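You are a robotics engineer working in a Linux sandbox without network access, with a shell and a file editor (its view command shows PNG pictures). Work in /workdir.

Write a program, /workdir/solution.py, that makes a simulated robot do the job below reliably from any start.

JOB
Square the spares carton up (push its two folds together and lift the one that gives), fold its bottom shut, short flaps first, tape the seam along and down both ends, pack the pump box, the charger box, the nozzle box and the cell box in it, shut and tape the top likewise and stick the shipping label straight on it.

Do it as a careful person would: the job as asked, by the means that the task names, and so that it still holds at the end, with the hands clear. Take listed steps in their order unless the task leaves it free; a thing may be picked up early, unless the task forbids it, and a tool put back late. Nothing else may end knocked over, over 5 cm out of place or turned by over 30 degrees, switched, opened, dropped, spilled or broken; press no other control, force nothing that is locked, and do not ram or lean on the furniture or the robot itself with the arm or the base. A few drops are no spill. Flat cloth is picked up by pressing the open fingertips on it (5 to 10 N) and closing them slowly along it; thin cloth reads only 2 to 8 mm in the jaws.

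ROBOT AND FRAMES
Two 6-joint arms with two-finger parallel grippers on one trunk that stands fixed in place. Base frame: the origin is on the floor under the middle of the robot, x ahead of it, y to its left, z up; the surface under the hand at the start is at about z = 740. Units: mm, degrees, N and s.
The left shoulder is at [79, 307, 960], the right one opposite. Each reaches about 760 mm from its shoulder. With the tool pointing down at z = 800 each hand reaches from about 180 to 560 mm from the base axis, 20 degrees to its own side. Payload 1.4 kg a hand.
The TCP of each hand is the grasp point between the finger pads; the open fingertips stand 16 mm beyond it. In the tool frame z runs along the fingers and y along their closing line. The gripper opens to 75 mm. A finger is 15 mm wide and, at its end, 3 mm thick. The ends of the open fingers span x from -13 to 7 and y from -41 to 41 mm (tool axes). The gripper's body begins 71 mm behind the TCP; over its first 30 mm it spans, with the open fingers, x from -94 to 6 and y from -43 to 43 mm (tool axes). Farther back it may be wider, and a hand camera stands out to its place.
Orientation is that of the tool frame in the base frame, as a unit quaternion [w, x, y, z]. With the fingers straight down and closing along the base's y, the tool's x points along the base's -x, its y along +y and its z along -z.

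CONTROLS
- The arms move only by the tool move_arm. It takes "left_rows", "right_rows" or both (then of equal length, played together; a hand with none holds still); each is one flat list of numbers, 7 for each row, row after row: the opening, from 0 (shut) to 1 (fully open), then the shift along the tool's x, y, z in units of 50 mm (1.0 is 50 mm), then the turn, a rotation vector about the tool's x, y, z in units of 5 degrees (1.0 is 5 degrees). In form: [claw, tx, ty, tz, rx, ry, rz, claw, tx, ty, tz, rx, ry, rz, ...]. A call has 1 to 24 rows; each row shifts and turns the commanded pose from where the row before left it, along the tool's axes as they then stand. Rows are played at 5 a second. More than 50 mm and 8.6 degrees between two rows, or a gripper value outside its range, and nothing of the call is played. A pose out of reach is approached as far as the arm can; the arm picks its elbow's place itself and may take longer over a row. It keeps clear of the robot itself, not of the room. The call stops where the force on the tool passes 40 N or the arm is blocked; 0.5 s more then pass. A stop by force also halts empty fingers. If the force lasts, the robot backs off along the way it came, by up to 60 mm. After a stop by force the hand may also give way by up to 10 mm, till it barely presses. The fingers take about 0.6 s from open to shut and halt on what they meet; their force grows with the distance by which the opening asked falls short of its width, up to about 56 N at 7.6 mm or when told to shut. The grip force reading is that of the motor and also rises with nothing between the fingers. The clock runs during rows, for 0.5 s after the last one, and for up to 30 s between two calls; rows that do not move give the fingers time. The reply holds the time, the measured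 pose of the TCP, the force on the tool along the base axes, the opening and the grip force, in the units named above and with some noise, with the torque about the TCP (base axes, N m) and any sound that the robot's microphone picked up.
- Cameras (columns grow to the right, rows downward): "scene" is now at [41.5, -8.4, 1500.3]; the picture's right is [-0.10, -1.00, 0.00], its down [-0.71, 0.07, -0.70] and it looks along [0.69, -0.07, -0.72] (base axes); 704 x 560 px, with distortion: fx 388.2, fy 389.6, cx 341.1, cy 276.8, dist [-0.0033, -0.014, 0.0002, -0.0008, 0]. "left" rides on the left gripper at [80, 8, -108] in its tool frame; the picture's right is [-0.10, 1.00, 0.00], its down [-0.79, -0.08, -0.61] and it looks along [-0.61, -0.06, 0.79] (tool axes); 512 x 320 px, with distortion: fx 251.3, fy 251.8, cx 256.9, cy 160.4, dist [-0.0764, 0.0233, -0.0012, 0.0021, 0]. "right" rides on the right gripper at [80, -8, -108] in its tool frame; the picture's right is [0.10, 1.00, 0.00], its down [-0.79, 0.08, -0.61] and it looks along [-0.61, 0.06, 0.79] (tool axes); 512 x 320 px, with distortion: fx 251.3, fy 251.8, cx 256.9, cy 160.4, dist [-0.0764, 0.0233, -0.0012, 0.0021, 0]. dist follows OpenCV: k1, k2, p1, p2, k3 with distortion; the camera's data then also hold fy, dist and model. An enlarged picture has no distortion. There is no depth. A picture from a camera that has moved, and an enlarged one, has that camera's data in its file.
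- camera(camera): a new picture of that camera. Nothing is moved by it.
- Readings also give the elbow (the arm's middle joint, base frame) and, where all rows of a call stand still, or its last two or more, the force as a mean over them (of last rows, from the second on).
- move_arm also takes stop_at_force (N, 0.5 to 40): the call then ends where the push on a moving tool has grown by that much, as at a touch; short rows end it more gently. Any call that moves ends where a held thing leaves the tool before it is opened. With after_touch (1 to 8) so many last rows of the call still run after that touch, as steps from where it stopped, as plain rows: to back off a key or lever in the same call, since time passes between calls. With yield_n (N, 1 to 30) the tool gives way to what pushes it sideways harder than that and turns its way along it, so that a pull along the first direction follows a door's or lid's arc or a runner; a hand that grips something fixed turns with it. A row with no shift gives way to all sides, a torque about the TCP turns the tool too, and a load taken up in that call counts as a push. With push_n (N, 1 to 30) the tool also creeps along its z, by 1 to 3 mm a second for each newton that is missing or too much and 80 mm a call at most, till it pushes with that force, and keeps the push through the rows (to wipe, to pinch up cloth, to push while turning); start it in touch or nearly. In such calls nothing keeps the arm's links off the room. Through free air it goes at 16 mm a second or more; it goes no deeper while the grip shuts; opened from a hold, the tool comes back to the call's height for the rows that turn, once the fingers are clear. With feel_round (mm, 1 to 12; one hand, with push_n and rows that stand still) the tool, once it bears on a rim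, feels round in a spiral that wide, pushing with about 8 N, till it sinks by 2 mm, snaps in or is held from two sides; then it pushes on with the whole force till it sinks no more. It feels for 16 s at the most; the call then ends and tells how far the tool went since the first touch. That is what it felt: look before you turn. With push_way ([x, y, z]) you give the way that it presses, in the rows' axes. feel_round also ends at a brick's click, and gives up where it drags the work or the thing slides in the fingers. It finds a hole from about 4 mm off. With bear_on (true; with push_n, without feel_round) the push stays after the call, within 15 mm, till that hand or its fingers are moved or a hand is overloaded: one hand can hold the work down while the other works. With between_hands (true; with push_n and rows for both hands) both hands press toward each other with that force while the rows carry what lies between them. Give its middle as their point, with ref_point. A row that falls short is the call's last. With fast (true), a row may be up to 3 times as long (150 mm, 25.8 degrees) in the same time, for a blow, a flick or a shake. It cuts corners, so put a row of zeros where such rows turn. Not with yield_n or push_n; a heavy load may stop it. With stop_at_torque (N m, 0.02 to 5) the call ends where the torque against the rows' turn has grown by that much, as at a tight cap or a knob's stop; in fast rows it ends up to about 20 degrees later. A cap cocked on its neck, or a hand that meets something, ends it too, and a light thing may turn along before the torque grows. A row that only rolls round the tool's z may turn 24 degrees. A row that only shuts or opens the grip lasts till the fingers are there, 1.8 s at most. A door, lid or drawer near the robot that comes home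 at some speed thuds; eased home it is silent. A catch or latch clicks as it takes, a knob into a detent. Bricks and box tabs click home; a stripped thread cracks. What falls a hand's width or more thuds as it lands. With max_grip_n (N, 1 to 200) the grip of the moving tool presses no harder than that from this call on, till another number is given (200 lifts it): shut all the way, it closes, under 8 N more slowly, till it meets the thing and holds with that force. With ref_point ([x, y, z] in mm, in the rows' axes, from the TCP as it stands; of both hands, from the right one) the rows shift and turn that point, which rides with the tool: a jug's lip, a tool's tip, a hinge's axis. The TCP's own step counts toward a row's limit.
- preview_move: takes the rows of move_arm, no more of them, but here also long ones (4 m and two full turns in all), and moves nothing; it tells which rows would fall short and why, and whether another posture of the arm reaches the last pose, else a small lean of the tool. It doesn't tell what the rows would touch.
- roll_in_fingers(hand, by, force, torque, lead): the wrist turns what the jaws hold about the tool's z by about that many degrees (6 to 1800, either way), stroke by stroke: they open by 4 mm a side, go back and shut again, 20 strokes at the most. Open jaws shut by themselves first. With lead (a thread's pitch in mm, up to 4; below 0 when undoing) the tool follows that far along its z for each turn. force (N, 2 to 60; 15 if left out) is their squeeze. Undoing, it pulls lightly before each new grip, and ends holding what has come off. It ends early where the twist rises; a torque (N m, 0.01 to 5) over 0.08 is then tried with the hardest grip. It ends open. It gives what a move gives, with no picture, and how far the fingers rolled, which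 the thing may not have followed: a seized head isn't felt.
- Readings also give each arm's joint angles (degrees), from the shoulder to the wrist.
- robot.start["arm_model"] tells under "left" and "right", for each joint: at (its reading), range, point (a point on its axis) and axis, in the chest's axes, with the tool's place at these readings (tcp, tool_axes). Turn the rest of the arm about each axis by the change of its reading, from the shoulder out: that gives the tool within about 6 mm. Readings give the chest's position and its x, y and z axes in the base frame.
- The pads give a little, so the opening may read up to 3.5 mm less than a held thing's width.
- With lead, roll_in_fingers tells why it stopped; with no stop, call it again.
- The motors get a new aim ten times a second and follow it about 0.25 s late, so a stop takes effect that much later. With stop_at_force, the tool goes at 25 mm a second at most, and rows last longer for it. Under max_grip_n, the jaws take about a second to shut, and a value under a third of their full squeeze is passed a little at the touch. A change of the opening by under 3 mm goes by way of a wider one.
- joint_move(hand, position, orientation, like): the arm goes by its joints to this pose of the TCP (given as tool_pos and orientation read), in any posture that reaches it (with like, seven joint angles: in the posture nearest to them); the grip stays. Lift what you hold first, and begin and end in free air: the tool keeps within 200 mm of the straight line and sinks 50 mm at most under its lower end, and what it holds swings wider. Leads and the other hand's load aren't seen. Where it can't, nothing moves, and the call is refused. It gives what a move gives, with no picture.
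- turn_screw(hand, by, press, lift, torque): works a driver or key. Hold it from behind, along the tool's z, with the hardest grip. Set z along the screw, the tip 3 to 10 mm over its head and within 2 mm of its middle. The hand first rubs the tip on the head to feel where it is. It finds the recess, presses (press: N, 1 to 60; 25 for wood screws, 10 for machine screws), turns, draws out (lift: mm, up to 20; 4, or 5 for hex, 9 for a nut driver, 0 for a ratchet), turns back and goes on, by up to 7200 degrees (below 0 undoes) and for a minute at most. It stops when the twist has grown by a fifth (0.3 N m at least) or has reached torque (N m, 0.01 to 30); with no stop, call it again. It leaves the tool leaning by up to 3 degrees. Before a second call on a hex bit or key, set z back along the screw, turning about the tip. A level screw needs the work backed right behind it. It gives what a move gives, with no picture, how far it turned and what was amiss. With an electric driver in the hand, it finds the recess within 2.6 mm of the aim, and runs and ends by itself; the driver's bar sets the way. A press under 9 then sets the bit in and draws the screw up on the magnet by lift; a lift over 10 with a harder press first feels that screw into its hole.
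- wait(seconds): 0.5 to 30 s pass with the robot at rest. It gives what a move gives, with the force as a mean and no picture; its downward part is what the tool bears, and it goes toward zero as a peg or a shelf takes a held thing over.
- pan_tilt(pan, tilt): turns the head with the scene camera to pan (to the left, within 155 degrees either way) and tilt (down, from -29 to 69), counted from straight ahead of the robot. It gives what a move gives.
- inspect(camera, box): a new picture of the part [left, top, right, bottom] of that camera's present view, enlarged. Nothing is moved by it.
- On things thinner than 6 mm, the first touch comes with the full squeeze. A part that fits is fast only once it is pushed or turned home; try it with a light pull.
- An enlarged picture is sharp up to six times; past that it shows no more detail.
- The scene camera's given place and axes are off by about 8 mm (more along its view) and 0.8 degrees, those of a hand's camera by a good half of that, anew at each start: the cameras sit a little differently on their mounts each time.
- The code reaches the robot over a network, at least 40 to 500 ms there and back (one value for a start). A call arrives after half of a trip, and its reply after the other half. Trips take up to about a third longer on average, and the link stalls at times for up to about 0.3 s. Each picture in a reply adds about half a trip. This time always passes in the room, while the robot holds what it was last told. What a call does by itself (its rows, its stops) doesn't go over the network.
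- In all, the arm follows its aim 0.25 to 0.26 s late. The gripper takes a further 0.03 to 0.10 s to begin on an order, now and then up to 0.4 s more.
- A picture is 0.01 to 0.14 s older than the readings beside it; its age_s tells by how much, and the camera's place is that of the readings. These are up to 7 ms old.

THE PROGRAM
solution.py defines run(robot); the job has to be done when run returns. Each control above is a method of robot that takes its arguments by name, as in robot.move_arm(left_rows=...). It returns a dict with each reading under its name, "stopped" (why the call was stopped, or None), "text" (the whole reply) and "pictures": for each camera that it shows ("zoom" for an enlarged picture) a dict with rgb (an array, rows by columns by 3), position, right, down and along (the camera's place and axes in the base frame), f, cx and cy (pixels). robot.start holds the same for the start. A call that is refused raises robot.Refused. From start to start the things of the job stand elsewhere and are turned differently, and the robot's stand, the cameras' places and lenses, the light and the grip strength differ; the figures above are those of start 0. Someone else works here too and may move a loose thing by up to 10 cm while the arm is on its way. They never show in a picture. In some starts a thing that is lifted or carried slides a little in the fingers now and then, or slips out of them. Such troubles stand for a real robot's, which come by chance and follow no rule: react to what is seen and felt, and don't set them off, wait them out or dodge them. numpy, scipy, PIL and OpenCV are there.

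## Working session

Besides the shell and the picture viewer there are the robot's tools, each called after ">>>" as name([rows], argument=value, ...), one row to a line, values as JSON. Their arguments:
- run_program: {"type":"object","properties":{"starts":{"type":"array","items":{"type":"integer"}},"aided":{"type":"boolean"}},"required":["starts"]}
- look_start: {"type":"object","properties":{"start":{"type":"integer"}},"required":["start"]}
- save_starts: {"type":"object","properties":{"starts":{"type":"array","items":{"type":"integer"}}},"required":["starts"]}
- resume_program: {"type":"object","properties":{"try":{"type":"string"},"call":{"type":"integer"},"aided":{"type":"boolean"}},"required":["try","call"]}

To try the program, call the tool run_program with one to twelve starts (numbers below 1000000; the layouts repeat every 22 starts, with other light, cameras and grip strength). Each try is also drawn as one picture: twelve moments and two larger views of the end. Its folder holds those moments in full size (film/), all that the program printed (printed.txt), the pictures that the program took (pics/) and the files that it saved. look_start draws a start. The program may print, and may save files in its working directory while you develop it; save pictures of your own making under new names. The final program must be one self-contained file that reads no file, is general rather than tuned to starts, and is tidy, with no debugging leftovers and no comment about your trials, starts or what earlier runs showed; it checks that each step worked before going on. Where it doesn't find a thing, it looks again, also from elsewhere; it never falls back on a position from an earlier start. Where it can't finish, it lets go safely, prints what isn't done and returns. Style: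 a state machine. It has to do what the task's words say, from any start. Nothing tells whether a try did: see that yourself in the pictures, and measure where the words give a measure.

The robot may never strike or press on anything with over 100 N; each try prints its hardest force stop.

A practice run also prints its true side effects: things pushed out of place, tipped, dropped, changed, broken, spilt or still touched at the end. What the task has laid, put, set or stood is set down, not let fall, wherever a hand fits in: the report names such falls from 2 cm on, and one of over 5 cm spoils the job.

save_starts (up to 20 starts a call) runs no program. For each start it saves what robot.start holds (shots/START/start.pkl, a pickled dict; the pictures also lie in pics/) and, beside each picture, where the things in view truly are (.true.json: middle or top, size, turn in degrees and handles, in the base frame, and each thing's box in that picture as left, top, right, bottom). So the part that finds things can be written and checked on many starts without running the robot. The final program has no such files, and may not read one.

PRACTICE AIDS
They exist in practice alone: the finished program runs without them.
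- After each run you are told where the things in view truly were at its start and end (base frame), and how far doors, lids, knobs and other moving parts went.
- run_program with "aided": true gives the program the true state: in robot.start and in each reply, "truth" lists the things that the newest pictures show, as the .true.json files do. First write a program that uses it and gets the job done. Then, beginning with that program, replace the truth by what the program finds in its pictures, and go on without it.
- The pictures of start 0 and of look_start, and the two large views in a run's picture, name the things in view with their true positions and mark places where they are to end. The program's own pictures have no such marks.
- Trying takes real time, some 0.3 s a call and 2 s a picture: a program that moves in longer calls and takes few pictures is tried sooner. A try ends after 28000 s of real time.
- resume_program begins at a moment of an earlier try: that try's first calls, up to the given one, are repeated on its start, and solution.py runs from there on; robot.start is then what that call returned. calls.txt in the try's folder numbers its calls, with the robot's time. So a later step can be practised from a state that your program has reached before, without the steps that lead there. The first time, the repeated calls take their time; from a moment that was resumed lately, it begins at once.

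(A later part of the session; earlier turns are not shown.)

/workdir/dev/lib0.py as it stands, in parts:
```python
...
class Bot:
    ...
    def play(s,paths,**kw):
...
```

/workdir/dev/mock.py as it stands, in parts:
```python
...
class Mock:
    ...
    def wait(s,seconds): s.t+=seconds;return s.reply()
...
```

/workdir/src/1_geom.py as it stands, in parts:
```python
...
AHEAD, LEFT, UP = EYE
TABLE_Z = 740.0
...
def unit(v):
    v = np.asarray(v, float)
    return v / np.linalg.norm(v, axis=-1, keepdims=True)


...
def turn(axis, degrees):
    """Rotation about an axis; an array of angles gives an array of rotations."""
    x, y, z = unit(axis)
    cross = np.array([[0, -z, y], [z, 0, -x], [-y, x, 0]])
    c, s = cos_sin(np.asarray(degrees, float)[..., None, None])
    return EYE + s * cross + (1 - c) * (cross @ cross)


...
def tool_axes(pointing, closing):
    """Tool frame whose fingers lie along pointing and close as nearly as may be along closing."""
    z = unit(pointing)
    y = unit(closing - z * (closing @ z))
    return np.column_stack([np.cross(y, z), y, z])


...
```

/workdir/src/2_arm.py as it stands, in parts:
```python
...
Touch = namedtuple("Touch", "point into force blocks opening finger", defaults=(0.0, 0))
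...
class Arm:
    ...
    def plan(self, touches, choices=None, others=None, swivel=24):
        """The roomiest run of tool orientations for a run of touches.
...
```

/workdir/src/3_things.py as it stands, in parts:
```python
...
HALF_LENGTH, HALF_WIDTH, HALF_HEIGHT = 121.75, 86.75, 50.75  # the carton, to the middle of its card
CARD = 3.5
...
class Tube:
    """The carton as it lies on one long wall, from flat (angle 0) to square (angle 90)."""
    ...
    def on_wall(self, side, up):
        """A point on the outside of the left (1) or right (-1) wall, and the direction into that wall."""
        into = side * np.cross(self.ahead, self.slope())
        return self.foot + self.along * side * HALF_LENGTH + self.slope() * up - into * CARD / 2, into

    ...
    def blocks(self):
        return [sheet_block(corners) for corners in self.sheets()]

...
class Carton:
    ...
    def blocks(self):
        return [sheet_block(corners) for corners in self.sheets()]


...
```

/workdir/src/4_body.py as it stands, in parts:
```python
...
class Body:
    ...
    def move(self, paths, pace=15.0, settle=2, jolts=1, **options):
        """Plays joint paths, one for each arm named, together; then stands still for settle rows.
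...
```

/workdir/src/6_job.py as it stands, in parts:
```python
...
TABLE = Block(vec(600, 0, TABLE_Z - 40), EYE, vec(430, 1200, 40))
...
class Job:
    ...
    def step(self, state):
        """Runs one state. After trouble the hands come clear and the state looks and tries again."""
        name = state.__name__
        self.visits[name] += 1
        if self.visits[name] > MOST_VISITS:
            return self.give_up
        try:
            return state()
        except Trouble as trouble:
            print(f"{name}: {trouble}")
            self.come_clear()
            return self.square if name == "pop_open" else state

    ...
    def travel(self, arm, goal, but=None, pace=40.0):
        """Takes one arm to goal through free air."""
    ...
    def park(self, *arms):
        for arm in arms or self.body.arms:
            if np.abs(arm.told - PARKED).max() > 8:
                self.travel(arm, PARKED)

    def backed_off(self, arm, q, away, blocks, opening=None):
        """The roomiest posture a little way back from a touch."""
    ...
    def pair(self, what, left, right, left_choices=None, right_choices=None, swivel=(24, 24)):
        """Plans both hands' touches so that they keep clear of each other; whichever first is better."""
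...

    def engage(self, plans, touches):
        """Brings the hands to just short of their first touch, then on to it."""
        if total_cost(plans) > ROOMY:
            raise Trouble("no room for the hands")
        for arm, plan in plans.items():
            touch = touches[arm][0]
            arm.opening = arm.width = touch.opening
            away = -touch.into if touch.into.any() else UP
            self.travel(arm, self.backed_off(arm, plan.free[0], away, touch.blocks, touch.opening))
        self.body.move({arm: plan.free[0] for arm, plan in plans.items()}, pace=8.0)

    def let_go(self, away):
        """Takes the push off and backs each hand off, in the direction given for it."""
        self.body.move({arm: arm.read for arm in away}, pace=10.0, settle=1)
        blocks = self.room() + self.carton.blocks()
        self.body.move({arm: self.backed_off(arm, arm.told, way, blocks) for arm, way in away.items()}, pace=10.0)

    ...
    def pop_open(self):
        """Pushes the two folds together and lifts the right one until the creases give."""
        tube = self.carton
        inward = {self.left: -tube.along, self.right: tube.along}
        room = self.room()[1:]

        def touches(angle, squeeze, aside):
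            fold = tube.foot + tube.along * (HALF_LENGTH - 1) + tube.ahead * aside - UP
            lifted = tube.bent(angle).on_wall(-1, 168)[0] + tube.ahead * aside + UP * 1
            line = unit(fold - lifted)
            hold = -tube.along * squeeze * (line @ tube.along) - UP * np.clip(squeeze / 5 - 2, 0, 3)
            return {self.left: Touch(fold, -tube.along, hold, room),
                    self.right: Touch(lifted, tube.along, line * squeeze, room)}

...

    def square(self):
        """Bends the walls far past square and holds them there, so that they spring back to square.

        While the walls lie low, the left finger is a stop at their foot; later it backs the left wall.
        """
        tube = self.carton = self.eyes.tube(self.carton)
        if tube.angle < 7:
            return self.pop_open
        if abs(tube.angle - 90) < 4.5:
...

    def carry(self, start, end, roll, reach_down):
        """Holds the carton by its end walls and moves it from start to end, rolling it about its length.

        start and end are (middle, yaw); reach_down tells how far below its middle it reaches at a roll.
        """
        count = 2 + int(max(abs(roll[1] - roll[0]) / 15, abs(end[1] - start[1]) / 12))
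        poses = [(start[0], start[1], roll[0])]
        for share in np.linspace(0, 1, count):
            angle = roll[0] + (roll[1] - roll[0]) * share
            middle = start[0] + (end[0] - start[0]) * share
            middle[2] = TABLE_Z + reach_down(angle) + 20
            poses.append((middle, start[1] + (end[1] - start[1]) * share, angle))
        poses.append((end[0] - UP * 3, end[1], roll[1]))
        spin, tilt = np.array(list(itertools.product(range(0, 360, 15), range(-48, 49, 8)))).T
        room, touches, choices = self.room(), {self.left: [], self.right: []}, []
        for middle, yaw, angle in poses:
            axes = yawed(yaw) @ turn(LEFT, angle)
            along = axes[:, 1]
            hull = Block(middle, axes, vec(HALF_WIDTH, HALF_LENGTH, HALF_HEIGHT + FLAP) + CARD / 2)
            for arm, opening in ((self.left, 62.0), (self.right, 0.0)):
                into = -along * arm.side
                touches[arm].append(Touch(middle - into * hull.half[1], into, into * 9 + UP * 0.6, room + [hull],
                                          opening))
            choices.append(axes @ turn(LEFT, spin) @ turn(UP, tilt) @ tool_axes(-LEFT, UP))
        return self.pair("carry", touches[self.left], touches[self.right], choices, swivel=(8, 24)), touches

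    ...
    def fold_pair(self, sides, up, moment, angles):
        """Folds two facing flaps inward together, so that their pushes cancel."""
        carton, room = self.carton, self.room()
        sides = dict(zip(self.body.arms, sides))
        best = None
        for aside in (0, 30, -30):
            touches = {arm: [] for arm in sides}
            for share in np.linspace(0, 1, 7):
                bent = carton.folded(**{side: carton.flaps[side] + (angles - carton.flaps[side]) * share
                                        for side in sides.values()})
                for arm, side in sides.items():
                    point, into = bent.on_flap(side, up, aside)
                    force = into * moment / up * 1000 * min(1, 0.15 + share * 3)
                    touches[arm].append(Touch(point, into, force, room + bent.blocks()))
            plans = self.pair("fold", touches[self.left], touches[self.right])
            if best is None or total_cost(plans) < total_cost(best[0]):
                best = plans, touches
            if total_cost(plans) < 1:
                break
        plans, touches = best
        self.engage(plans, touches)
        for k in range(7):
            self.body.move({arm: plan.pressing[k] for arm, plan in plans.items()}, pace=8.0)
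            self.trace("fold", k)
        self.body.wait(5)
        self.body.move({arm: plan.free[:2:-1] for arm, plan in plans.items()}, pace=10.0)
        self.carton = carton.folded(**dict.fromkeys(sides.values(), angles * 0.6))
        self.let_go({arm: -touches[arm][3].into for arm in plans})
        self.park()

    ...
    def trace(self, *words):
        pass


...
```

>>> run_program(starts=[18], aided=true)

```text
start 18: the program ran to its end; ended at 285 s after 113 calls; force stops 0; side effects: none; picture: runs/047_start18/film.png
truly, at the start (base frame, mm): spares carton middle [425.0, -50.0, 742.0], turned -90.0 degrees; pump box middle [311.0, 191.0, 757.0], turned 59.0 degrees; spares carton inside top [380.0, -50.0, 828.0], turned -90.0 degrees; charger box middle [534.0, 256.0, 757.0], turned 55.0 degrees; nozzle box middle [419.0, 256.0, 754.0], turned 120.0 degrees; cell box middle [472.0, 149.0, 751.0], turned -112.0 degrees; shipping label middle [665.0, 160.0, 815.0], turned -90.0 degrees; spares carton front bottom flap middle [331.0, -50.0, 742.0], turned to 0.0 degrees (shut 90.0, open 0.0); spares carton left bottom flap middle [335.0, -15.0, 749.0], turned to 0.0 degrees (shut 90.0, open 0.0); spares carton back bottom flap middle [331.0, -220.0, 752.0], turned to 0.0 degrees (shut 90.0, open 0.0); spares carton left wall middle [425.0, -15.0, 749.0], turned to 2.0 degrees (shut 90.0, open 0.0); spares carton back wall middle [425.0, -220.0, 752.0], turned to 178.0 degrees (shut 90.0, open 0.0); spares carton front top flap middle [519.0, -50.0, 742.0], turned to 0.0 degrees (shut 90.0, open 0.0); spares carton left top flap middle [515.0, -15.0, 749.0], turned to 0.0 degrees (shut 90.0, open 0.0); spares carton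 back top flap middle [519.0, -220.0, 752.0], turned to 0.0 degrees (shut 90.0, open 0.0); folded teal t-shirt middle [307.0, 496.0, 769.0], turned -89.0 degrees
truly, at the end (base frame, mm): spares carton middle [434.0, -4.0, 742.0], turned -82.0 degrees; pump box middle [311.0, 191.0, 757.0], turned 59.0 degrees; spares carton inside top [390.0, -11.0, 828.0], turned -82.0 degrees; charger box middle [534.0, 256.0, 757.0], turned 55.0 degrees; nozzle box middle [419.0, 256.0, 754.0], turned 120.0 degrees; cell box middle [469.0, 169.0, 751.0], turned -111.0 degrees; shipping label middle [665.0, 160.0, 815.0], turned -90.0 degrees; folded teal t-shirt middle [307.0, 496.0, 769.0], turned -89.0 degrees; folded teal t-shirt middle [315.0, 487.0, 749.0], turned -91.0 degrees
truly, parts that move: spares carton front bottom flap turns from 90 (shut) to 0 (open) degrees: 0 at the start, 0 to 0.4 on the way, 0.3 at the end; spares carton left bottom flap turns from 90 (shut) to 0 (open) degrees: 0 at the start, 0 to 0 on the way, 0 at the end; spares carton back bottom flap turns from 90 (shut) to 0 (open) degrees: 0 at the start, 0 to 0.1 on the way, 0.1 at the end; spares carton left wall turns from 90 (shut) to 0 (open) degrees: 2 at the start, 2 to 93 on the way, 36.1 at the end; spares carton back wall turns from 90 (shut) to 0 (open) degrees: 178 at the start, 87 to 178 on the way, 143.9 at the end; spares carton front top flap turns from 90 (shut) to 0 (open) degrees: 0 at the start, 0 to 1.2 on the way, 0.7 at the end; spares carton left top flap turns from 90 (shut) to 0 (open) degrees: 0 at the start, 0 to 0 on the way, 0 at the end; spares carton back top flap turns from 90 (shut) to 0 (open) degrees: 0 at the start, 0 to 0.1 on the way, 0.1 at the end
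85 t0 lw=46.8
    square 4 l[ 0.4 -1.6 -1.4] r[-0.6  1.5 -1. ] [430.0, -34.0, 742.0] y-85 t0 lw=58.3
    square 5 l[ 0.1 -1.3 -1.1] r[-0.4  1.3 -0.9] [430.0, -34.0, 742.0] y-85 t0 lw=70.2
    square 6 l[ 0.  -1.2 -0.9] r[-0.2  1.5 -0.2] [430.0, -32.0, 768.0] y-85 t13 lw=62.4
    square 7 l[-0.1 -0.9 -0.4] r[-0.3  0.3 -0.1] [432.0, -23.0, 794.0] y-84 t26 lw=54.9
    square 8 l[-0.1 -0.9 -0.2] r[-0.   1.2 -0.9] [432.0, -11.0, 814.0] y-83 t37 lw=44.1
    square 9 l[-0.1 -0.9 -0.2] r[-0.   1.2 -0.9] [432.0, -11.0, 814.0] y-83 t37 lw=44.1
== square t 172.0
  see tube [432. -30.] yaw 6.0 ang 17.6 | [432.0, -30.0, 742.0] y-84 t0 
  plan square l 2.62 (-57,36)-(-57,36) r 0.02 (44,45)-(69,33)
    square 0 l[-0.4 -0.1 -1.2] r[-0.2  1.8 -0.7] [430.0, -23.0, 742.0] y-84 t0 lw=14.9
    square 1 l[-0.5  0.  -1.1] r[-1.2  1.1  0.9] [430.0, -23.0, 742.0] y-84 t0 lw=26.5
    square 2 l[-0.4 -0.4 -1.1] r[-0.8  1.7  0.2] [431.0, -24.0, 742.0] y-84 t0 lw=39.9
    square 3 l[-0.3 -0.4 -0.8] r[-0.9  1.2 -0.2] [431.0, -24.0, 742.0] y-84 t0 lw=52.3
    square 4 l[-0.2 -0.7 -0.9] r[-0.3  1.8 -1. ] [431.0, -24.0, 742.0] y-84 t0 lw=65.3
    square 5 l[-0.2 -0.5 -0.6] r[-0.5  1.7  0. ] [432.0, -23.0, 761.0] y-83 t9 lw=64.6
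    square 6 l[-0.2 -0.5 -0.5] r[-0.6  0.   0.4] [434.0, -15.0, 790.0] y-82 t24 lw=56.8
    square 7 l[-0.2 -0.5 -0.3] r[-0.3  1.2 -1.1] [434.0, -1.0, 813.0] y-81 t37 lw=44.8
    square 8 l[-0.2 -0.5 -0.3] r[-0.3  1.  -0.9] [434.0, -1.0, 813.0] y-81 t37 lw=44.8
== square t 226.0
  see tube [433. -12.] yaw 8.0 ang 17.0 | [433.0, -12.0, 742.0] y-82 t0 
  plan square l 2.54 (-73,39)-(-73,39) r 0.01 (69,46)-(79,38)
    square 0 l[ 0.2 -0.4 -1.2] r[-0.6  1.8 -0.5] [433.0, -6.0, 742.0] y-82 t0 lw=14.4
    square 1 l[ 0.3 -0.4 -1.1] r[-1.3  1.1  0.9] [433.0, -6.0, 742.0] y-82 t0 lw=24.2
    square 2 l[ 0.2 -0.8 -1.3] r[-1.   1.3  0.6] [433.0, -6.0, 742.0] y-82 t0 lw=35.6
    square 3 l[ 0.2 -0.8 -1.1] r[-0.8  1.5 -0. ] [433.0, -6.0, 742.0] y-82 t0 lw=46.8
    square 4 l[ 0.2 -0.8 -0.9] r[-0.5  1.8 -1. ] [433.0, -7.0, 742.0] y-82 t0 lw=58.6
    square 5 l[ 0.3 -1.1 -0.9] r[-0.3  2.  -1.7] [433.0, -7.0, 742.0] y-82 t0 lw=70.5
    square 6 l[ 0.1 -0.7 -0.5] r[-0.6  1.4  0.3] [434.0, -7.0, 754.0] y-82 t6 lw=74.4
    square 7 l[ 0.  -0.7 -0.3] r[-0.3  1.1 -0.2] [434.0, -1.0, 783.0] y-82 t20 lw=68.9
    square 8 l[-0.2 -0.9  0.3] r[-0.5  2.6 -1.8] [437.0, 1.0, 783.0] y-80 t20 lw=92.6
    square 9 l[-0.2 -0.9  0.3] r[-0.5  2.6 -1.8] [437.0, 1.0, 783.0] y-80 t20 lw=92.6
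too many
```

```bash
cd /workdir; cut -c1-170 runs/047_start18/printed.txt | head -60
```

```text
== survey t 0.0
== square t 8.1
  see tube [425. -50.] yaw 0.0 ang 2.0 | [425.0, -50.0, 742.0] y-90 t0 
== pop_open t 8.1
  plan pop l 0.20 (-57,63)-(-57,63) r 0.21 (32,45)-(32,45)
    table -2.0 4.0 l[ 0.4 -0.9 -2.7] r[ 4.6  2.1 -8.7] [425.0, -50.0, 742.0] y-90 t0 
    pop 0 21.0 20.2 l[ -0.  -19.6  -2. ] r[ 0.3 20.2 -0.4] [424.0, -48.0, 742.0] y-90 t0 
    pop 6 21.0 19.7 l[ -0.  -19.6  -2. ] r[-0.3 19.7  0.2] [423.0, -48.0, 742.0] y-90 t0 lw=7
    pop 12 21.0 19.7 l[ -0.  -19.6  -2. ] r[-0.3 19.7 -0.8] [423.0, -48.0, 742.0] y-90 t0 lw=12.7
    pop 18 19.8 18.9 l[  0.  -18.3  -1.9] r[ 0.2 18.7 -2.8] [423.0, -49.0, 742.0] y-90 t0 lw=19.2
    pop 24 18.6 18.1 l[  0.2 -17.2  -1.7] r[ 1.1 17.6 -4.4] [423.0, -49.0, 742.0] y-90 t0 lw=25.7
    pop 30 17.4 17.0 l[  0.2 -15.9  -1.5] r[ 1.3 16.1 -5.8] [423.0, -49.0, 742.0] y-90 t0 lw=32.6
    pop 36 16.2 5.2 l[-0.1 -4.1  3.5] r[ 0.1  4.6 -2.5] [407.0, -98.0, 750.0] y-92 t4 lw=78
    pop 36 l[-0.1  0.6  0.8] r[0.1 0.2 0.3] [419.0, -65.0, 758.0] y-91 t8 lw=50.6
== square t 57.6
  see tube [422. -58.] yaw 1.0 ang 19.2 | [422.0, -58.0, 742.0] y-89 t0 
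  plan square l 2.18 (-45,29)-(-45,29) r 0.02 (65,33)-(75,26)
    square 0 l[-0.4  0.  -0.6] r[-0.3  0.6  0.3] [422.0, -53.0, 742.0] y-89 t0 lw=19
    square 1 l[-0.4  0.  -0.5] r[0.  0.2 0.6] [421.0, -51.0, 742.0] y-90 t0 lw=30
    square 2 l[-0.5  0.2  0.1] r[-0.1  0.4  0.3] [421.0, -51.0, 744.0] y-89 t1 lw=39.9
    square 3 l[-0.3 -0.  -0.2] r[ 0.   0.7 -0.2] [421.0, -51.0, 744.0] y-89 t1 lw=51.9
    square 4 l[-0.3  0.  -0. ] r[-0.1  0.9 -0. ] [422.0, -51.0, 750.0] y-89 t4 lw=59.1
    square 5 l[-0.3  0.1  0.1] r[-0.5  0.8  0.4] [425.0, -45.0, 778.0] y-87 t18 lw=46.5
    square 6 l[-0.1  0.   0.2] r[-0.4  0.5 -0.1] [429.0, -37.0, 798.0] y-85 t28 lw=39.4
    square 7 l[-0.4  0.2  0.4] r[-0.3  0.6  0.1] [432.0, -26.0, 813.0] y-83 t36 lw=32.2
    square 8 l[-0.4  0.2  0.3] r[-0.3  0.6  0.1] [432.0, -26.0, 813.0] y-83 t36 lw=32
== square t 113.9
  see tube [430. -41.] yaw 4.0 ang 16.8 | [430.0, -41.0, 742.0] y-86 t0 
  plan square l 2.14 (-58,36)-(-58,36) r 0.01 (45,45)-(69,33)
    square 0 l[ 0.4 -1.1 -1.7] r[-0.3  1.8 -0.7] [429.0, -32.0, 742.0] y-85 t0 lw=14.2
    square 1 l[ 0.3 -1.3 -1.7] r[-1.8  0.8  1.4] [429.0, -33.0, 742.0] y-86 t0 lw=24
    square 2 l[ 0.3 -1.2 -1.5] r[-0.4  1.9 -0.4] [428.0, -33.0, 742.0] y-86 t0 lw=36.5
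    square 3 l[ 0.3 -1.1 -1.2] r[-0.8  1.4 -0.2] [429.0, -34.0, 742.0] y-85 t0 lw=46.8
    square 4 l[ 0.4 -1.6 -1.4] r[-0.6  1.5 -1. ] [430.0, -34.0, 742.0] y-85 t0 lw=58.3
    square 5 l[ 0.1 -1.3 -1.1] r[-0.4  1.3 -0.9] [430.0, -34.0, 742.0] y-85 t0 lw=70.2
    square 6 l[ 0.  -1.2 -0.9] r[-0.2  1.5 -0.2] [430.0, -32.0, 768.0] y-85 t13 lw=62.4
    square 7 l[-0.1 -0.9 -0.4] r[-0.3  0.3 -0.1] [432.0, -23.0, 794.0] y-84 t26 lw=54.9
    square 8 l[-0.1 -0.9 -0.2] r[-0.   1.2 -0.9] [432.0, -11.0, 814.0] y-83 t37 lw=44.1
    square 9 l[-0.1 -0.9 -0.2] r[-0.   1.2 -0.9] [432.0, -11.0, 814.0] y-83 t37 lw=44.1
== square t 172.0
  see tube [432. -30.] yaw 6.0 ang 17.6 | [432.0, -30.0, 742.0] y-84 t0 
  plan square l 2.62 (-57,36)-(-57,36) r 0.02 (44,45)-(69,33)
    square 0 l[-0.4 -0.1 -1.2] r[-0.2  1.8 -0.7] [430.0, -23.0, 742.0] y-84 t0 lw=14.9
    square 1 l[-0.5  0.  -1.1] r[-1.2  1.1  0.9] [430.0, -23.0, 742.0] y-84 t0 lw=26.5
    square 2 l[-0.4 -0.4 -1.1] r[-0.8  1.7  0.2] [431.0, -24.0, 742.0] y-84 t0 lw=39.9
    square 3 l[-0.3 -0.4 -0.8] r[-0.9  1.2 -0.2] [431.0, -24.0, 742.0] y-84 t0 lw=52.3
    square 4 l[-0.2 -0.7 -0.9] r[-0.3  1.8 -1. ] [431.0, -24.0, 742.0] y-84 t0 lw=65.3
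    square 5 l[-0.2 -0.5 -0.6] r[-0.5  1.7  0. ] [432.0, -23.0, 761.0] y-83 t9 lw=64.6
    square 6 l[-0.2 -0.5 -0.5] r[-0.6  0.   0.4] [434.0, -15.0, 790.0] y-82 t24 lw=56.8
    square 7 l[-0.2 -0.5 -0.3] r[-0.3  1.2 -1.1] [434.0, -1.0, 813.0] y-81 t37 lw=44.8
    square 8 l[-0.2 -0.5 -0.3] r[-0.3  1.  -0.9] [434.0, -1.0, 813.0] y-81 t37 lw=44.8
== square t 226.0
  see tube [433. -12.] yaw 8.0 ang 17.0 | [433.0, -12.0, 742.0] y-82 t0 
  plan square l 2.54 (-73,39)-(-73,39) r 0.01 (69,46)-(79,38)
    square 0 l[ 0.2 -0.4 -1.2] r[-0.6  1.8 -0.5] [433.0, -6.0, 742.0] y-82 t0 lw=14.4
    square 1 l[ 0.3 -0.4 -1.1] r[-1.3  1.1  0.9] [433.0, -6.0, 742.0] y-82 t0 lw=24.2
    square 2 l[ 0.2 -0.8 -1.3] r[-1.   1.3  0.6] [433.0, -6.0, 742.0] y-82 t0 lw=35.6
    square 3 l[ 0.2 -0.8 -1.1] r[-0.8  1.5 -0. ] [433.0, -6.0, 742.0] y-82 t0 lw=46.8
    square 4 l[ 0.2 -0.8 -0.9] r[-0.5  1.8 -1. ] [433.0, -7.0, 742.0] y-82 t0 lw=58.6
    square 5 l[ 0.3 -1.1 -0.9] r[-0.3  2.  -1.7] [433.0, -7.0, 742.0] y-82 t0 lw=70.5
```

```bash
cd /workdir; python3 - <<'E'
p='src/6_job.py';s=open(p).read()
s=s.replace("        room = self.room()[1:]\n","        room = self.room()[1:] + [TABLE._replace(centre=TABLE.centre - UP * 2)]\n")
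a=s.index("    def square(self");b=s.index("    def carry(self")
s=s[:a]+'''    def raise_walls(self):
        """The left finger is a stop at the walls' foot; the edge of the right one pushes the top fold toward it."""
        tube, room = self.carton, self.room()
        angles = np.linspace(tube.angle - 4, 112, 9)
        foot = tube.foot + tube.along * (HALF_LENGTH + 1) + UP * 2
        options = []
        for forward in (0, 15, 30, 45):
            touches, choices = {self.left: [], self.right: []}, []
            for angle in angles:
                bent = tube.bent(angle)
                fold = bent.on_wall(-1, 2 * HALF_WIDTH + CARD / 2)[0]
                push = turn(tube.ahead, max(-23, 8 - 0.42 * angle)) @ tube.along
                down = turn(push, -forward) @ np.cross(push, tube.ahead)
                tip = fold + down * np.clip(fold[2] - TABLE_Z - 12, 8, 28) - push * 6
                force = push * (2.5 if angle < 60 else 1.8)
                touches[self.left].append(Touch(foot, -tube.along, -tube.along * 2 - UP * 2.5, room + bent.blocks()))
                touches[self.right].append(Touch(tip, np.zeros(3), force, room + [bent.lower_by(25)]))
                choices.append(tool_axes(down, np.cross(down, push))[None])
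            options.append((self.right.plan(touches[self.right], choices).cost + forward / 200, touches, choices))
        _, touches, choices = min(options, key=lambda option: option[0])
        plans = self.pair("raise", touches[self.left], touches[self.right], None, choices, swivel=(0, 24))
        self.engage(plans, touches, {self.right: UP * 0.5 - tube.along})
        self.play(plans, "raise")
        self.body.wait(6)
        self.body.move({arm: plan.free[:2:-1] for arm, plan in plans.items()}, pace=10.0)
        self.carton = tube.bent(60)
        self.let_go({self.left: tube.along, self.right: UP * 0.5 - tube.along})
        self.park()
        return self.square

    def square(self):
        """Bends the walls far past square and holds them there, so that they spring back to square."""
        tube = self.carton = self.eyes.tube(self.carton)
        if tube.angle < 7:
            return self.pop_open
        if tube.angle < 48:
            return self.raise_walls
        if abs(tube.angle - 90) < 4.5:
            return self.stand
        angles = np.linspace(tube.angle, 135, 2 + int((135 - tube.angle) / 14))
        room, touches = self.room(), {self.left: [], self.right: []}
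        for angle, share in zip(angles, np.linspace(0, 1, len(angles))):
            bent = Tube(*(tube.foot - tube.along * 50 * share)[:2], tube.yaw * (1 - share / 2), angle)
            (low, into_left), (high, into_right) = bent.on_wall(1, 80), bent.on_wall(-1, 158)
            force = unit(low - high) * 4.0 * min(1, 0.2 + share * 2)
            touches[self.left].append(Touch(low, into_left, -force, room + bent.blocks()))
            touches[self.right].append(Touch(high, into_right, force, room + bent.blocks()))
        for arm in touches:
            touches[arm].append(touches[arm][-1]._replace(force=touches[arm][-1].force * 2.5))
        plans = self.pair("square", touches[self.left], touches[self.right])
        self.engage(plans, touches)
        self.play(plans, "square")
        self.body.wait(6)
        back = max(0, int(np.searchsorted(angles, 85)) - 1)
        self.body.move({arm: plan.free[back:][::-1] for arm, plan in plans.items()}, pace=8.0)
        self.carton = Tube(*bent.foot[:2], bent.yaw, 90)
        self.let_go({self.left: tube.along, self.right: -tube.along})
        self.park()
        return self.square

'''+s[b:]
s=s.replace("room + [bent.lower_by(25)]","room")
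s=s.replace("def engage(self, plans, touches):","def engage(self, plans, touches, away=()):")
s=s.replace("""            away = -touch.into if touch.into.any() else UP
            self.travel(arm, self.backed_off(arm, plan.free[0], away, touch.blocks, touch.opening))
""","""            way = away[arm] if arm in away else -touch.into
            self.travel(arm, self.backed_off(arm, plan.free[0], way, touch.blocks, touch.opening))
""")
s=s.replace("""    def let_go(self, away):""","""    def play(self, plans, what, pace=8.0):
        for k in range(len(next(iter(plans.values())).free)):
            self.body.move({arm: plan.pressing[k] for arm, plan in plans.items()}, pace=pace)
            self.trace(what, k)

    def let_go(self, away):""")
s=s.replace("""        for k in range(7):
            self.body.move({arm: plan.pressing[k] for arm, plan in plans.items()}, pace=8.0)
            self.trace("fold", k)
""","""        self.play(plans, "fold")
""")
s=s.replace("""return self.square if name == "pop_open" else state""","""return self.square if name in ("pop_open", "raise_walls") else state""")
open(p,'w').write(s)
E
python3 dev/build.py VERBOSE=1; python3 dev/mock.py 18 2>&1 | tail -12;python3 dev/build.py VERBOSE=1 at=047:square:1
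```

```text
  plan pop l 0.20 (-57,63)-(-57,63) r 0.21 (38,53)-(38,53)
  plan raise r 0.02 (1,44)-(-21,40) l 2.36 (-44,29)-(-44,29)
  plan square l 0.57 (-67,16)-(-89,11) r 0.03 (70,21)-(73,27)
  plan carry l 0.10 (-77,20)-(-73,15) r 0.13 (79,29)-(79,29)
  plan fold l 0.04 (-42,19)-(-37,48) r 0.32 (76,38)-(104,79)
  plan crease l 0.08 (-64,58)-(-64,58)
  plan crease r 0.20 (85,48)-(85,48)
  plan fold l 0.05 (-93,39)-(-69,58) r 0.02 (35,39)-(37,48)
18 [ 398. -150.] 376s 139calls 5cpu 
resume 047_start18 call 28 57.6 57.6
```

>>> resume_program(try="047_start18", call=28, aided=true)

```text
start 18: the program ran to its end; ended at 189 s after 51 calls; force stops 0; side effects: sp carton right is still touched; sp carton left bottom is still touched; sp carton right bottom is still touched; picture: runs/048_start18/film.png
truly, at the start (base frame, mm): spares carton middle [425.0, -50.0, 742.0], turned -90.0 degrees; pump box middle [311.0, 191.0, 757.0], turned 59.0 degrees; spares carton inside top [380.0, -50.0, 828.0], turned -90.0 degrees; charger box middle [534.0, 256.0, 757.0], turned 55.0 degrees; nozzle box middle [419.0, 256.0, 754.0], turned 120.0 degrees; cell box middle [472.0, 149.0, 751.0], turned -112.0 degrees; shipping label middle [665.0, 160.0, 815.0], turned -90.0 degrees; spares carton front bottom flap middle [331.0, -50.0, 742.0], turned to 0.0 degrees (shut 90.0, open 0.0); spares carton left bottom flap middle [335.0, -15.0, 749.0], turned to 0.0 degrees (shut 90.0, open 0.0); spares carton back bottom flap middle [331.0, -220.0, 752.0], turned to 0.0 degrees (shut 90.0, open 0.0); spares carton left wall middle [425.0, -15.0, 749.0], turned to 2.0 degrees (shut 90.0, open 0.0); spares carton back wall middle [425.0, -220.0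, 752.0], turned to 178.0 degrees (shut 90.0, open 0.0); spares carton front top flap middle [519.0, -50.0, 742.0], turned to 0.0 degrees (shut 90.0, open 0.0); spares carton left top flap middle [515.0, -15.0, 749.0], turned to 0.0 degrees (shut 90.0, open 0.0); spares carton back top flap middle [519.0, -220.0, 752.0], turned to 0.0 degrees (shut 90.0, open 0.0); folded teal t-shirt middle [307.0, 496.0, 769.0], turned -89.0 degrees
truly, at the end (base frame, mm): spares carton middle [348.0, -118.0, 871.0], turned -40.0 degrees; pump box middle [311.0, 191.0, 757.0], turned 59.0 degrees; spares carton inside top [383.0, -68.0, 948.0], turned -40.0 degrees; charger box middle [534.0, 256.0, 757.0], turned 55.0 degrees; nozzle box middle [419.0, 256.0, 754.0], turned 120.0 degrees; cell box middle [472.0, 149.0, 751.0], turned -112.0 degrees; shipping label middle [665.0, 160.0, 815.0], turned -90.0 degrees; spares carton left wall middle [333.0, -20.0, 897.0], turned to 54.5 degrees (shut 90.0, open 0.0); spares carton left bottom flap middle [305.0, -45.0, 978.0], turned to 0.0 degrees (shut 90.0, open 0.0); spares carton right bottom flap middle [491.0, -202.0, 992.0], turned to -0.1 degrees (shut 90.0, open 0.0); spares carton right wall middle [519.0, -176.0, 911.0], turned to 54.5 degrees (shut 90.0, open 0.0); spares carton left top flap middle [361.0, 6.0, 815.0], turned to 0.0 degrees (shut 90.0, open 0.0); spares carton front bottom flap middle [320.0, -144.0, 957.0], turned to 0.4 degrees (shut 90.0, open 0.0); spares carton back bottom flap middle [475.0, -105.0, 1021.0], turned to 0.1 degrees (shut 90.0, open 0.0); spares carton back wall middle [504.0, -78.0, 936.0], turned to 125.5 degrees (shut 90.0, open 0.0); spares carton right top flap middle [547.0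, -150.0, 829.0], turned to -0.0 degrees (shut 90.0, open 0.0)
truly, parts that move: spares carton front bottom flap turns from 90 (shut) to 0 (open) degrees: 0 at the start, 0 to 0.4 on the way, 0.4 at the end; spares carton left bottom flap turns from 90 (shut) to 0 (open) degrees: 0 at the start, 0 to 0 on the way, 0 at the end; spares carton back bottom flap turns from 90 (shut) to 0 (open) degrees: 0 at the start, 0 to 0.1 on the way, 0.1 at the end; spares carton left wall turns from 90 (shut) to 0 (open) degrees: 2 at the start, 2 to 135 on the way, 54.5 at the end; spares carton back wall turns from 90 (shut) to 0 (open) degrees: 178 at the start, 45 to 178 on the way, 125.5 at the end; spares carton front top flap turns from 90 (shut) to 0 (open) degrees: 0 at the start, 0 to 1.2 on the way, 1.2 at the end; spares carton left top flap turns from 90 (shut) to 0 (open) degrees: 0 at the start, 0 to 0 on the way, 0 at the end; spares carton back top flap turns from 90 (shut) to 0 (open) degrees: 0 at the start, 0 to 0 on the way, 0 at the end
22. -58.] yaw 1.0 ang 19.2 | [422.0, -58.0, 742.0] y-89 t0 
== raise_walls t 57.6
  plan raise r 0.02 (2,44)-(-20,40) l 2.17 (-45,29)-(-45,29)
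    raise 0 l[-0.9  0.2 -0.2] r[ 1.  1. -1.] [422.0, -54.0, 742.0] y-89 t0 lw=19.1
    raise 1 l[-0.9  0.2 -0.2] r[ 0.2  0.5 -0.3] [421.0, -52.0, 742.0] y-90 t0 lw=28.6
    raise 2 l[-0.9  0.2 -0.2] r[ 1.1  1.  -0.8] [421.0, -52.0, 742.0] y-90 t0 lw=39.6
    raise 3 l[-0.9  0.2 -0.2] r[-0.4  0.7  0.2] [421.0, -52.0, 742.0] y-90 t0 lw=50.8
    raise 4 l[-0.9  0.2 -0.2] r[ 0.1  1.2 -0. ] [421.0, -52.0, 743.0] y-90 t0 lw=61.2
    raise 5 l[-0.9  0.2 -0.2] r[ 0.3  1.2 -0.6] [421.0, -52.0, 743.0] y-90 t1 lw=73.5
    raise 6 l[-0.9  0.2 -0.2] r[ 1.1  1.2 -1.4] [421.0, -52.0, 744.0] y-90 t1 lw=85.8
    raise 7 l[-0.9  0.2 -0.2] r[ 1.2  0.9 -1.4] [421.0, -52.0, 745.0] y-90 t1 lw=98.5
    raise 8 l[-0.9  0.2 -0.2] r[ 1.6  0.9 -1.7] [421.0, -52.0, 745.0] y-90 t1 lw=111.1
== square t 110.5
  see tube [420. -52.] yaw -1.0 ang 52.8 | [420.0, -52.0, 742.0] y-91 t0 
  plan square l 0.60 (-68,16)-(-90,11) r 0.04 (69,21)-(69,21)
    square 0 l[-0.   0.4  0.7] r[-0.5 -0.1  0.4] [420.0, -52.0, 742.0] y-91 t0 lw=52.9
    square 1 l[-0.9  1.1  0.8] r[0.  1.1 0.1] [421.0, -56.0, 743.0] y-90 t1 lw=63.6
    square 2 l[-0.8  0.5  0.8] r[ 0.3  2.  -0.2] [424.0, -58.0, 756.0] y-88 t7 lw=67.2
    square 3 l[ 0.3 -2.9 -0.3] r[ 0.1  4.9 -0.6] [427.0, -60.0, 754.0] y-87 t6 lw=79.4
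    square 4 l[-0.6 -3.9 -1.2] r[-0.5  5.  -0.3] [433.0, -78.0, 752.0] y-86 t5 lw=101.8
    square 5 l[ 0.2 -4.   0.7] r[-0.3  3.9 -0.3] [420.0, -78.0, 760.0] y-90 t8 lw=122.2
    square 6 l[-0.6 -0.1  1.3] r[ 0.1  2.1 -0.8] [431.0, -61.0, 762.0] y-96 t8 lw=133.7
    square 7 l[-1.7 -4.2  1.7] r[-0.5  5.2 -1.5] [429.0, -56.0, 765.0] y-97 t11 lw=135
== square t 163.9
  see tube [429. -76.] yaw 1.0 ang 88.9 | [429.0, -76.0, 742.0] y-89 t0 
== stand t 163.9
  plan carry l 0.10 (-71,16)-(-68,22) r 0.13 (80,29)-(80,29)
    carry 0 l[ 0.  -7.3  0.6] r[-0.5  7.8  1.2] [429.0, -74.0, 742.0] y-88 t0 lw=88.1
    carry 1 l[ 0.1 -6.2  1.9] r[-1.   7.5  1.5] [422.0, -69.0, 759.0] y-86 t2 lw=83.3
    carry 2 l[ 1.7 -6.   0.6] r[-2.   7.2  1.4] [399.0, -81.0, 790.0] y-80 t14 lw=82.6
    carry 3 l[ 1.7 -4.5  1.4] r[-3.1  7.4  1.1] [377.0, -97.0, 819.0] y-73 t26 lw=80.8
    carry 4 l[ 1.1 -0.3  1.8] r[-1.6  2.9  1. ] [366.0, -103.0, 868.0] y-48 t57 lw=60.5
    carry 5 l[-0.8  2.9  2.3] r[-0.6  0.6  0.9] [348.0, -118.0, 871.0] y-40 t66 lw=54.5
TROUBLE the carton is not between the hands
```

```bash
cd /workdir; cut -c1-150 runs/048_start18/printed.txt | head -75
```

```text
resume 57.6 57.6 square
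== square t 57.6
  see tube [422. -58.] yaw 1.0 ang 19.2 | [422.0, -58.0, 742.0] y-89 t0 
== raise_walls t 57.6
  plan raise r 0.02 (2,44)-(-20,40) l 2.17 (-45,29)-(-45,29)
    raise 0 l[-0.9  0.2 -0.2] r[ 1.  1. -1.] [422.0, -54.0, 742.0] y-89 t0 lw=19.1
    raise 1 l[-0.9  0.2 -0.2] r[ 0.2  0.5 -0.3] [421.0, -52.0, 742.0] y-90 t0 lw=28.6
    raise 2 l[-0.9  0.2 -0.2] r[ 1.1  1.  -0.8] [421.0, -52.0, 742.0] y-90 t0 lw=39.6
    raise 3 l[-0.9  0.2 -0.2] r[-0.4  0.7  0.2] [421.0, -52.0, 742.0] y-90 t0 lw=50.8
    raise 4 l[-0.9  0.2 -0.2] r[ 0.1  1.2 -0. ] [421.0, -52.0, 743.0] y-90 t0 lw=61.2
    raise 5 l[-0.9  0.2 -0.2] r[ 0.3  1.2 -0.6] [421.0, -52.0, 743.0] y-90 t1 lw=73.5
    raise 6 l[-0.9  0.2 -0.2] r[ 1.1  1.2 -1.4] [421.0, -52.0, 744.0] y-90 t1 lw=85.8
    raise 7 l[-0.9  0.2 -0.2] r[ 1.2  0.9 -1.4] [421.0, -52.0, 745.0] y-90 t1 lw=98.5
    raise 8 l[-0.9  0.2 -0.2] r[ 1.6  0.9 -1.7] [421.0, -52.0, 745.0] y-90 t1 lw=111.1
== square t 110.5
  see tube [420. -52.] yaw -1.0 ang 52.8 | [420.0, -52.0, 742.0] y-91 t0 
  plan square l 0.60 (-68,16)-(-90,11) r 0.04 (69,21)-(69,21)
    square 0 l[-0.   0.4  0.7] r[-0.5 -0.1  0.4] [420.0, -52.0, 742.0] y-91 t0 lw=52.9
    square 1 l[-0.9  1.1  0.8] r[0.  1.1 0.1] [421.0, -56.0, 743.0] y-90 t1 lw=63.6
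    square 2 l[-0.8  0.5  0.8] r[ 0.3  2.  -0.2] [424.0, -58.0, 756.0] y-88 t7 lw=67.2
    square 3 l[ 0.3 -2.9 -0.3] r[ 0.1  4.9 -0.6] [427.0, -60.0, 754.0] y-87 t6 lw=79.4
    square 4 l[-0.6 -3.9 -1.2] r[-0.5  5.  -0.3] [433.0, -78.0, 752.0] y-86 t5 lw=101.8
    square 5 l[ 0.2 -4.   0.7] r[-0.3  3.9 -0.3] [420.0, -78.0, 760.0] y-90 t8 lw=122.2
    square 6 l[-0.6 -0.1  1.3] r[ 0.1  2.1 -0.8] [431.0, -61.0, 762.0] y-96 t8 lw=133.7
    square 7 l[-1.7 -4.2  1.7] r[-0.5  5.2 -1.5] [429.0, -56.0, 765.0] y-97 t11 lw=135
== square t 163.9
  see tube [429. -76.] yaw 1.0 ang 88.9 | [429.0, -76.0, 742.0] y-89 t0 
== stand t 163.9
  plan carry l 0.10 (-71,16)-(-68,22) r 0.13 (80,29)-(80,29)
    carry 0 l[ 0.  -7.3  0.6] r[-0.5  7.8  1.2] [429.0, -74.0, 742.0] y-88 t0 lw=88.1
    carry 1 l[ 0.1 -6.2  1.9] r[-1.   7.5  1.5] [422.0, -69.0, 759.0] y-86 t2 lw=83.3
    carry 2 l[ 1.7 -6.   0.6] r[-2.   7.2  1.4] [399.0, -81.0, 790.0] y-80 t14 lw=82.6
    carry 3 l[ 1.7 -4.5  1.4] r[-3.1  7.4  1.1] [377.0, -97.0, 819.0] y-73 t26 lw=80.8
    carry 4 l[ 1.1 -0.3  1.8] r[-1.6  2.9  1. ] [366.0, -103.0, 868.0] y-48 t57 lw=60.5
    carry 5 l[-0.8  2.9  2.3] r[-0.6  0.6  0.9] [348.0, -118.0, 871.0] y-40 t66 lw=54.5
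TROUBLE the carton is not between the hands
```

```bash
cd /workdir; grep -n "RESUME=" runs/022_start18/solution.py | tail -1; awk '/^RESUME=\(/{p=1} p' runs/022_start18/solution.py | cut -c1-230; cut -c1-170 runs/022_start18/printed.txt | tail -16; ls runs/048_start18/film
```

```text
264:RESUME=('021_start18',50)
RESUME=('021_start18',50)
def run(robot):
    b=Bot(robot)
    C=V(425,-150,829);Y=rz(9);RR=aim(60,35,50);w=0.65
    def cmds(C,Y,a,F,gap=0):
        n=Y[:,1]
        return {'left':ff('left',C+n*(122+gap),Y@pinch_R(35+a),-F*n,w),'right':ff('right',C-n*(122+gap),RR,F*n,0)}
    b.go('left',b.cmd['left'][0]+V(0,30,70))
    c=cmds(C+V(0,0,60),Y,0,0,50);b.jgo2(c['left'],c['right'])
    glide(b,cmds(C,Y,0,0,20));glide(b,cmds(C,Y,0,7),n=6);b.tips();tr2(b);b.cam('scene')
    for a in (0,15,30,45,60,75,90):
        c,s=cs(a);C=V(400,-150,740+137*s+87*c+25);Y=rz(9*(1-a/90))
        glide(b,cmds(C,Y,a,7),n=4);print(wrench(b,'left'),wrench(b,'right'),end='');tr2(b,a)
    b.cam('scene')
    glide(b,cmds(C-V(0,0,30),Y,90,7),n=6);tr2(b)
    glide(b,cmds(C-V(0,0,30),Y,90,0,30),n=6);b.cam('scene');tr2(b)
    b.save()
  !! margin left -3.5 [392.3  25.6 883.3]
#54  l [407.5 -38.1 832.5] e[ 10.9  15.8 -17.3] F[-3.9 10.5  3.7] | r [ 452.8 -276.8  829.6] e[ 26.  -33.4  -6.4] F[ 2.8 -9.4 -1.7]
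#54  front [431.0, -145.0, 742.0] -78.0 0 L [408. -34. 828.] R [ 457. -273.  828.] bw=96.4 lw=83.6 rw=83.6
[-10.4   6.   13. ] [-2.8  5.6  1.8]#56 0 front [401.0, -137.0, 753.0] -79.0 5 L [381. -29. 829.] R [ 428. -267.  848.] bw=102.6 lw=77.4 rw=77.4
[-7.1  5.2 14.5] [-2.6  5.7  2. ]#57 15 front [378.0, -140.0, 784.0] -78.0 15 L [376. -30. 856.] R [ 425. -268.  878.] bw=104.4 lw=75.6 rw=75.6
[-2.  -0.1 11.3] [-2.9  5.6  2. ]#58 30 front [359.0, -145.0, 813.0] -78.0 28 L [376. -32. 879.] R [ 424. -270.  900.] bw=104.3 lw=75.7 rw=75.7
[ 1.8 -5.7  7. ] [-3.   5.7  2.1]#59 45 front [341.0, -150.0, 842.0] -79.0 43 L [377. -33. 899.] R [ 424. -272.  911.] bw=101.6 lw=78.4 rw=78.4
[ 2.7 -7.   5.3] [-3.3  6.1  1.9]#60 60 front [328.0, -154.0, 864.0] -80.0 57 L [382. -34. 909.] R [ 422. -274.  911.] bw=99 lw=81 rw=81
[ 3.6 -9.   3.7] [-2.4  6.9  1.3]#61 75 front [321.0, -155.0, 878.0] -83.0 72 L [389. -34. 907.] R [ 418. -275.  903.] bw=96 lw=84 rw=84
[ 3.  -9.2  2.4] [-1.1  7.8  1.2]#62 90 front [317.0, -155.0, 882.0] -87.0 86 L [398. -33. 894.] R [ 409. -276.  882.] bw=92.5 lw=87.5 rw=87.5
#64  front [319.0, -157.0, 876.0] -85.0 90 L [396. -33. 876.] R [ 416. -276.  876.] bw=93.2 lw=86.8 rw=86.8
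#66  front [319.0, -152.0, 876.0] -85.0 90 L [395. -30. 876.] R [ 416. -273.  876.] bw=95.3 lw=84.7 rw=84.7
00_0s.png
01_21s.png
02_32s.png
03_54s.png
04_63s.png
05_81s.png
06_94s.png
07_111s.png
08_124s.png
09_150s.png
10_164s.png
11_189s.png
```

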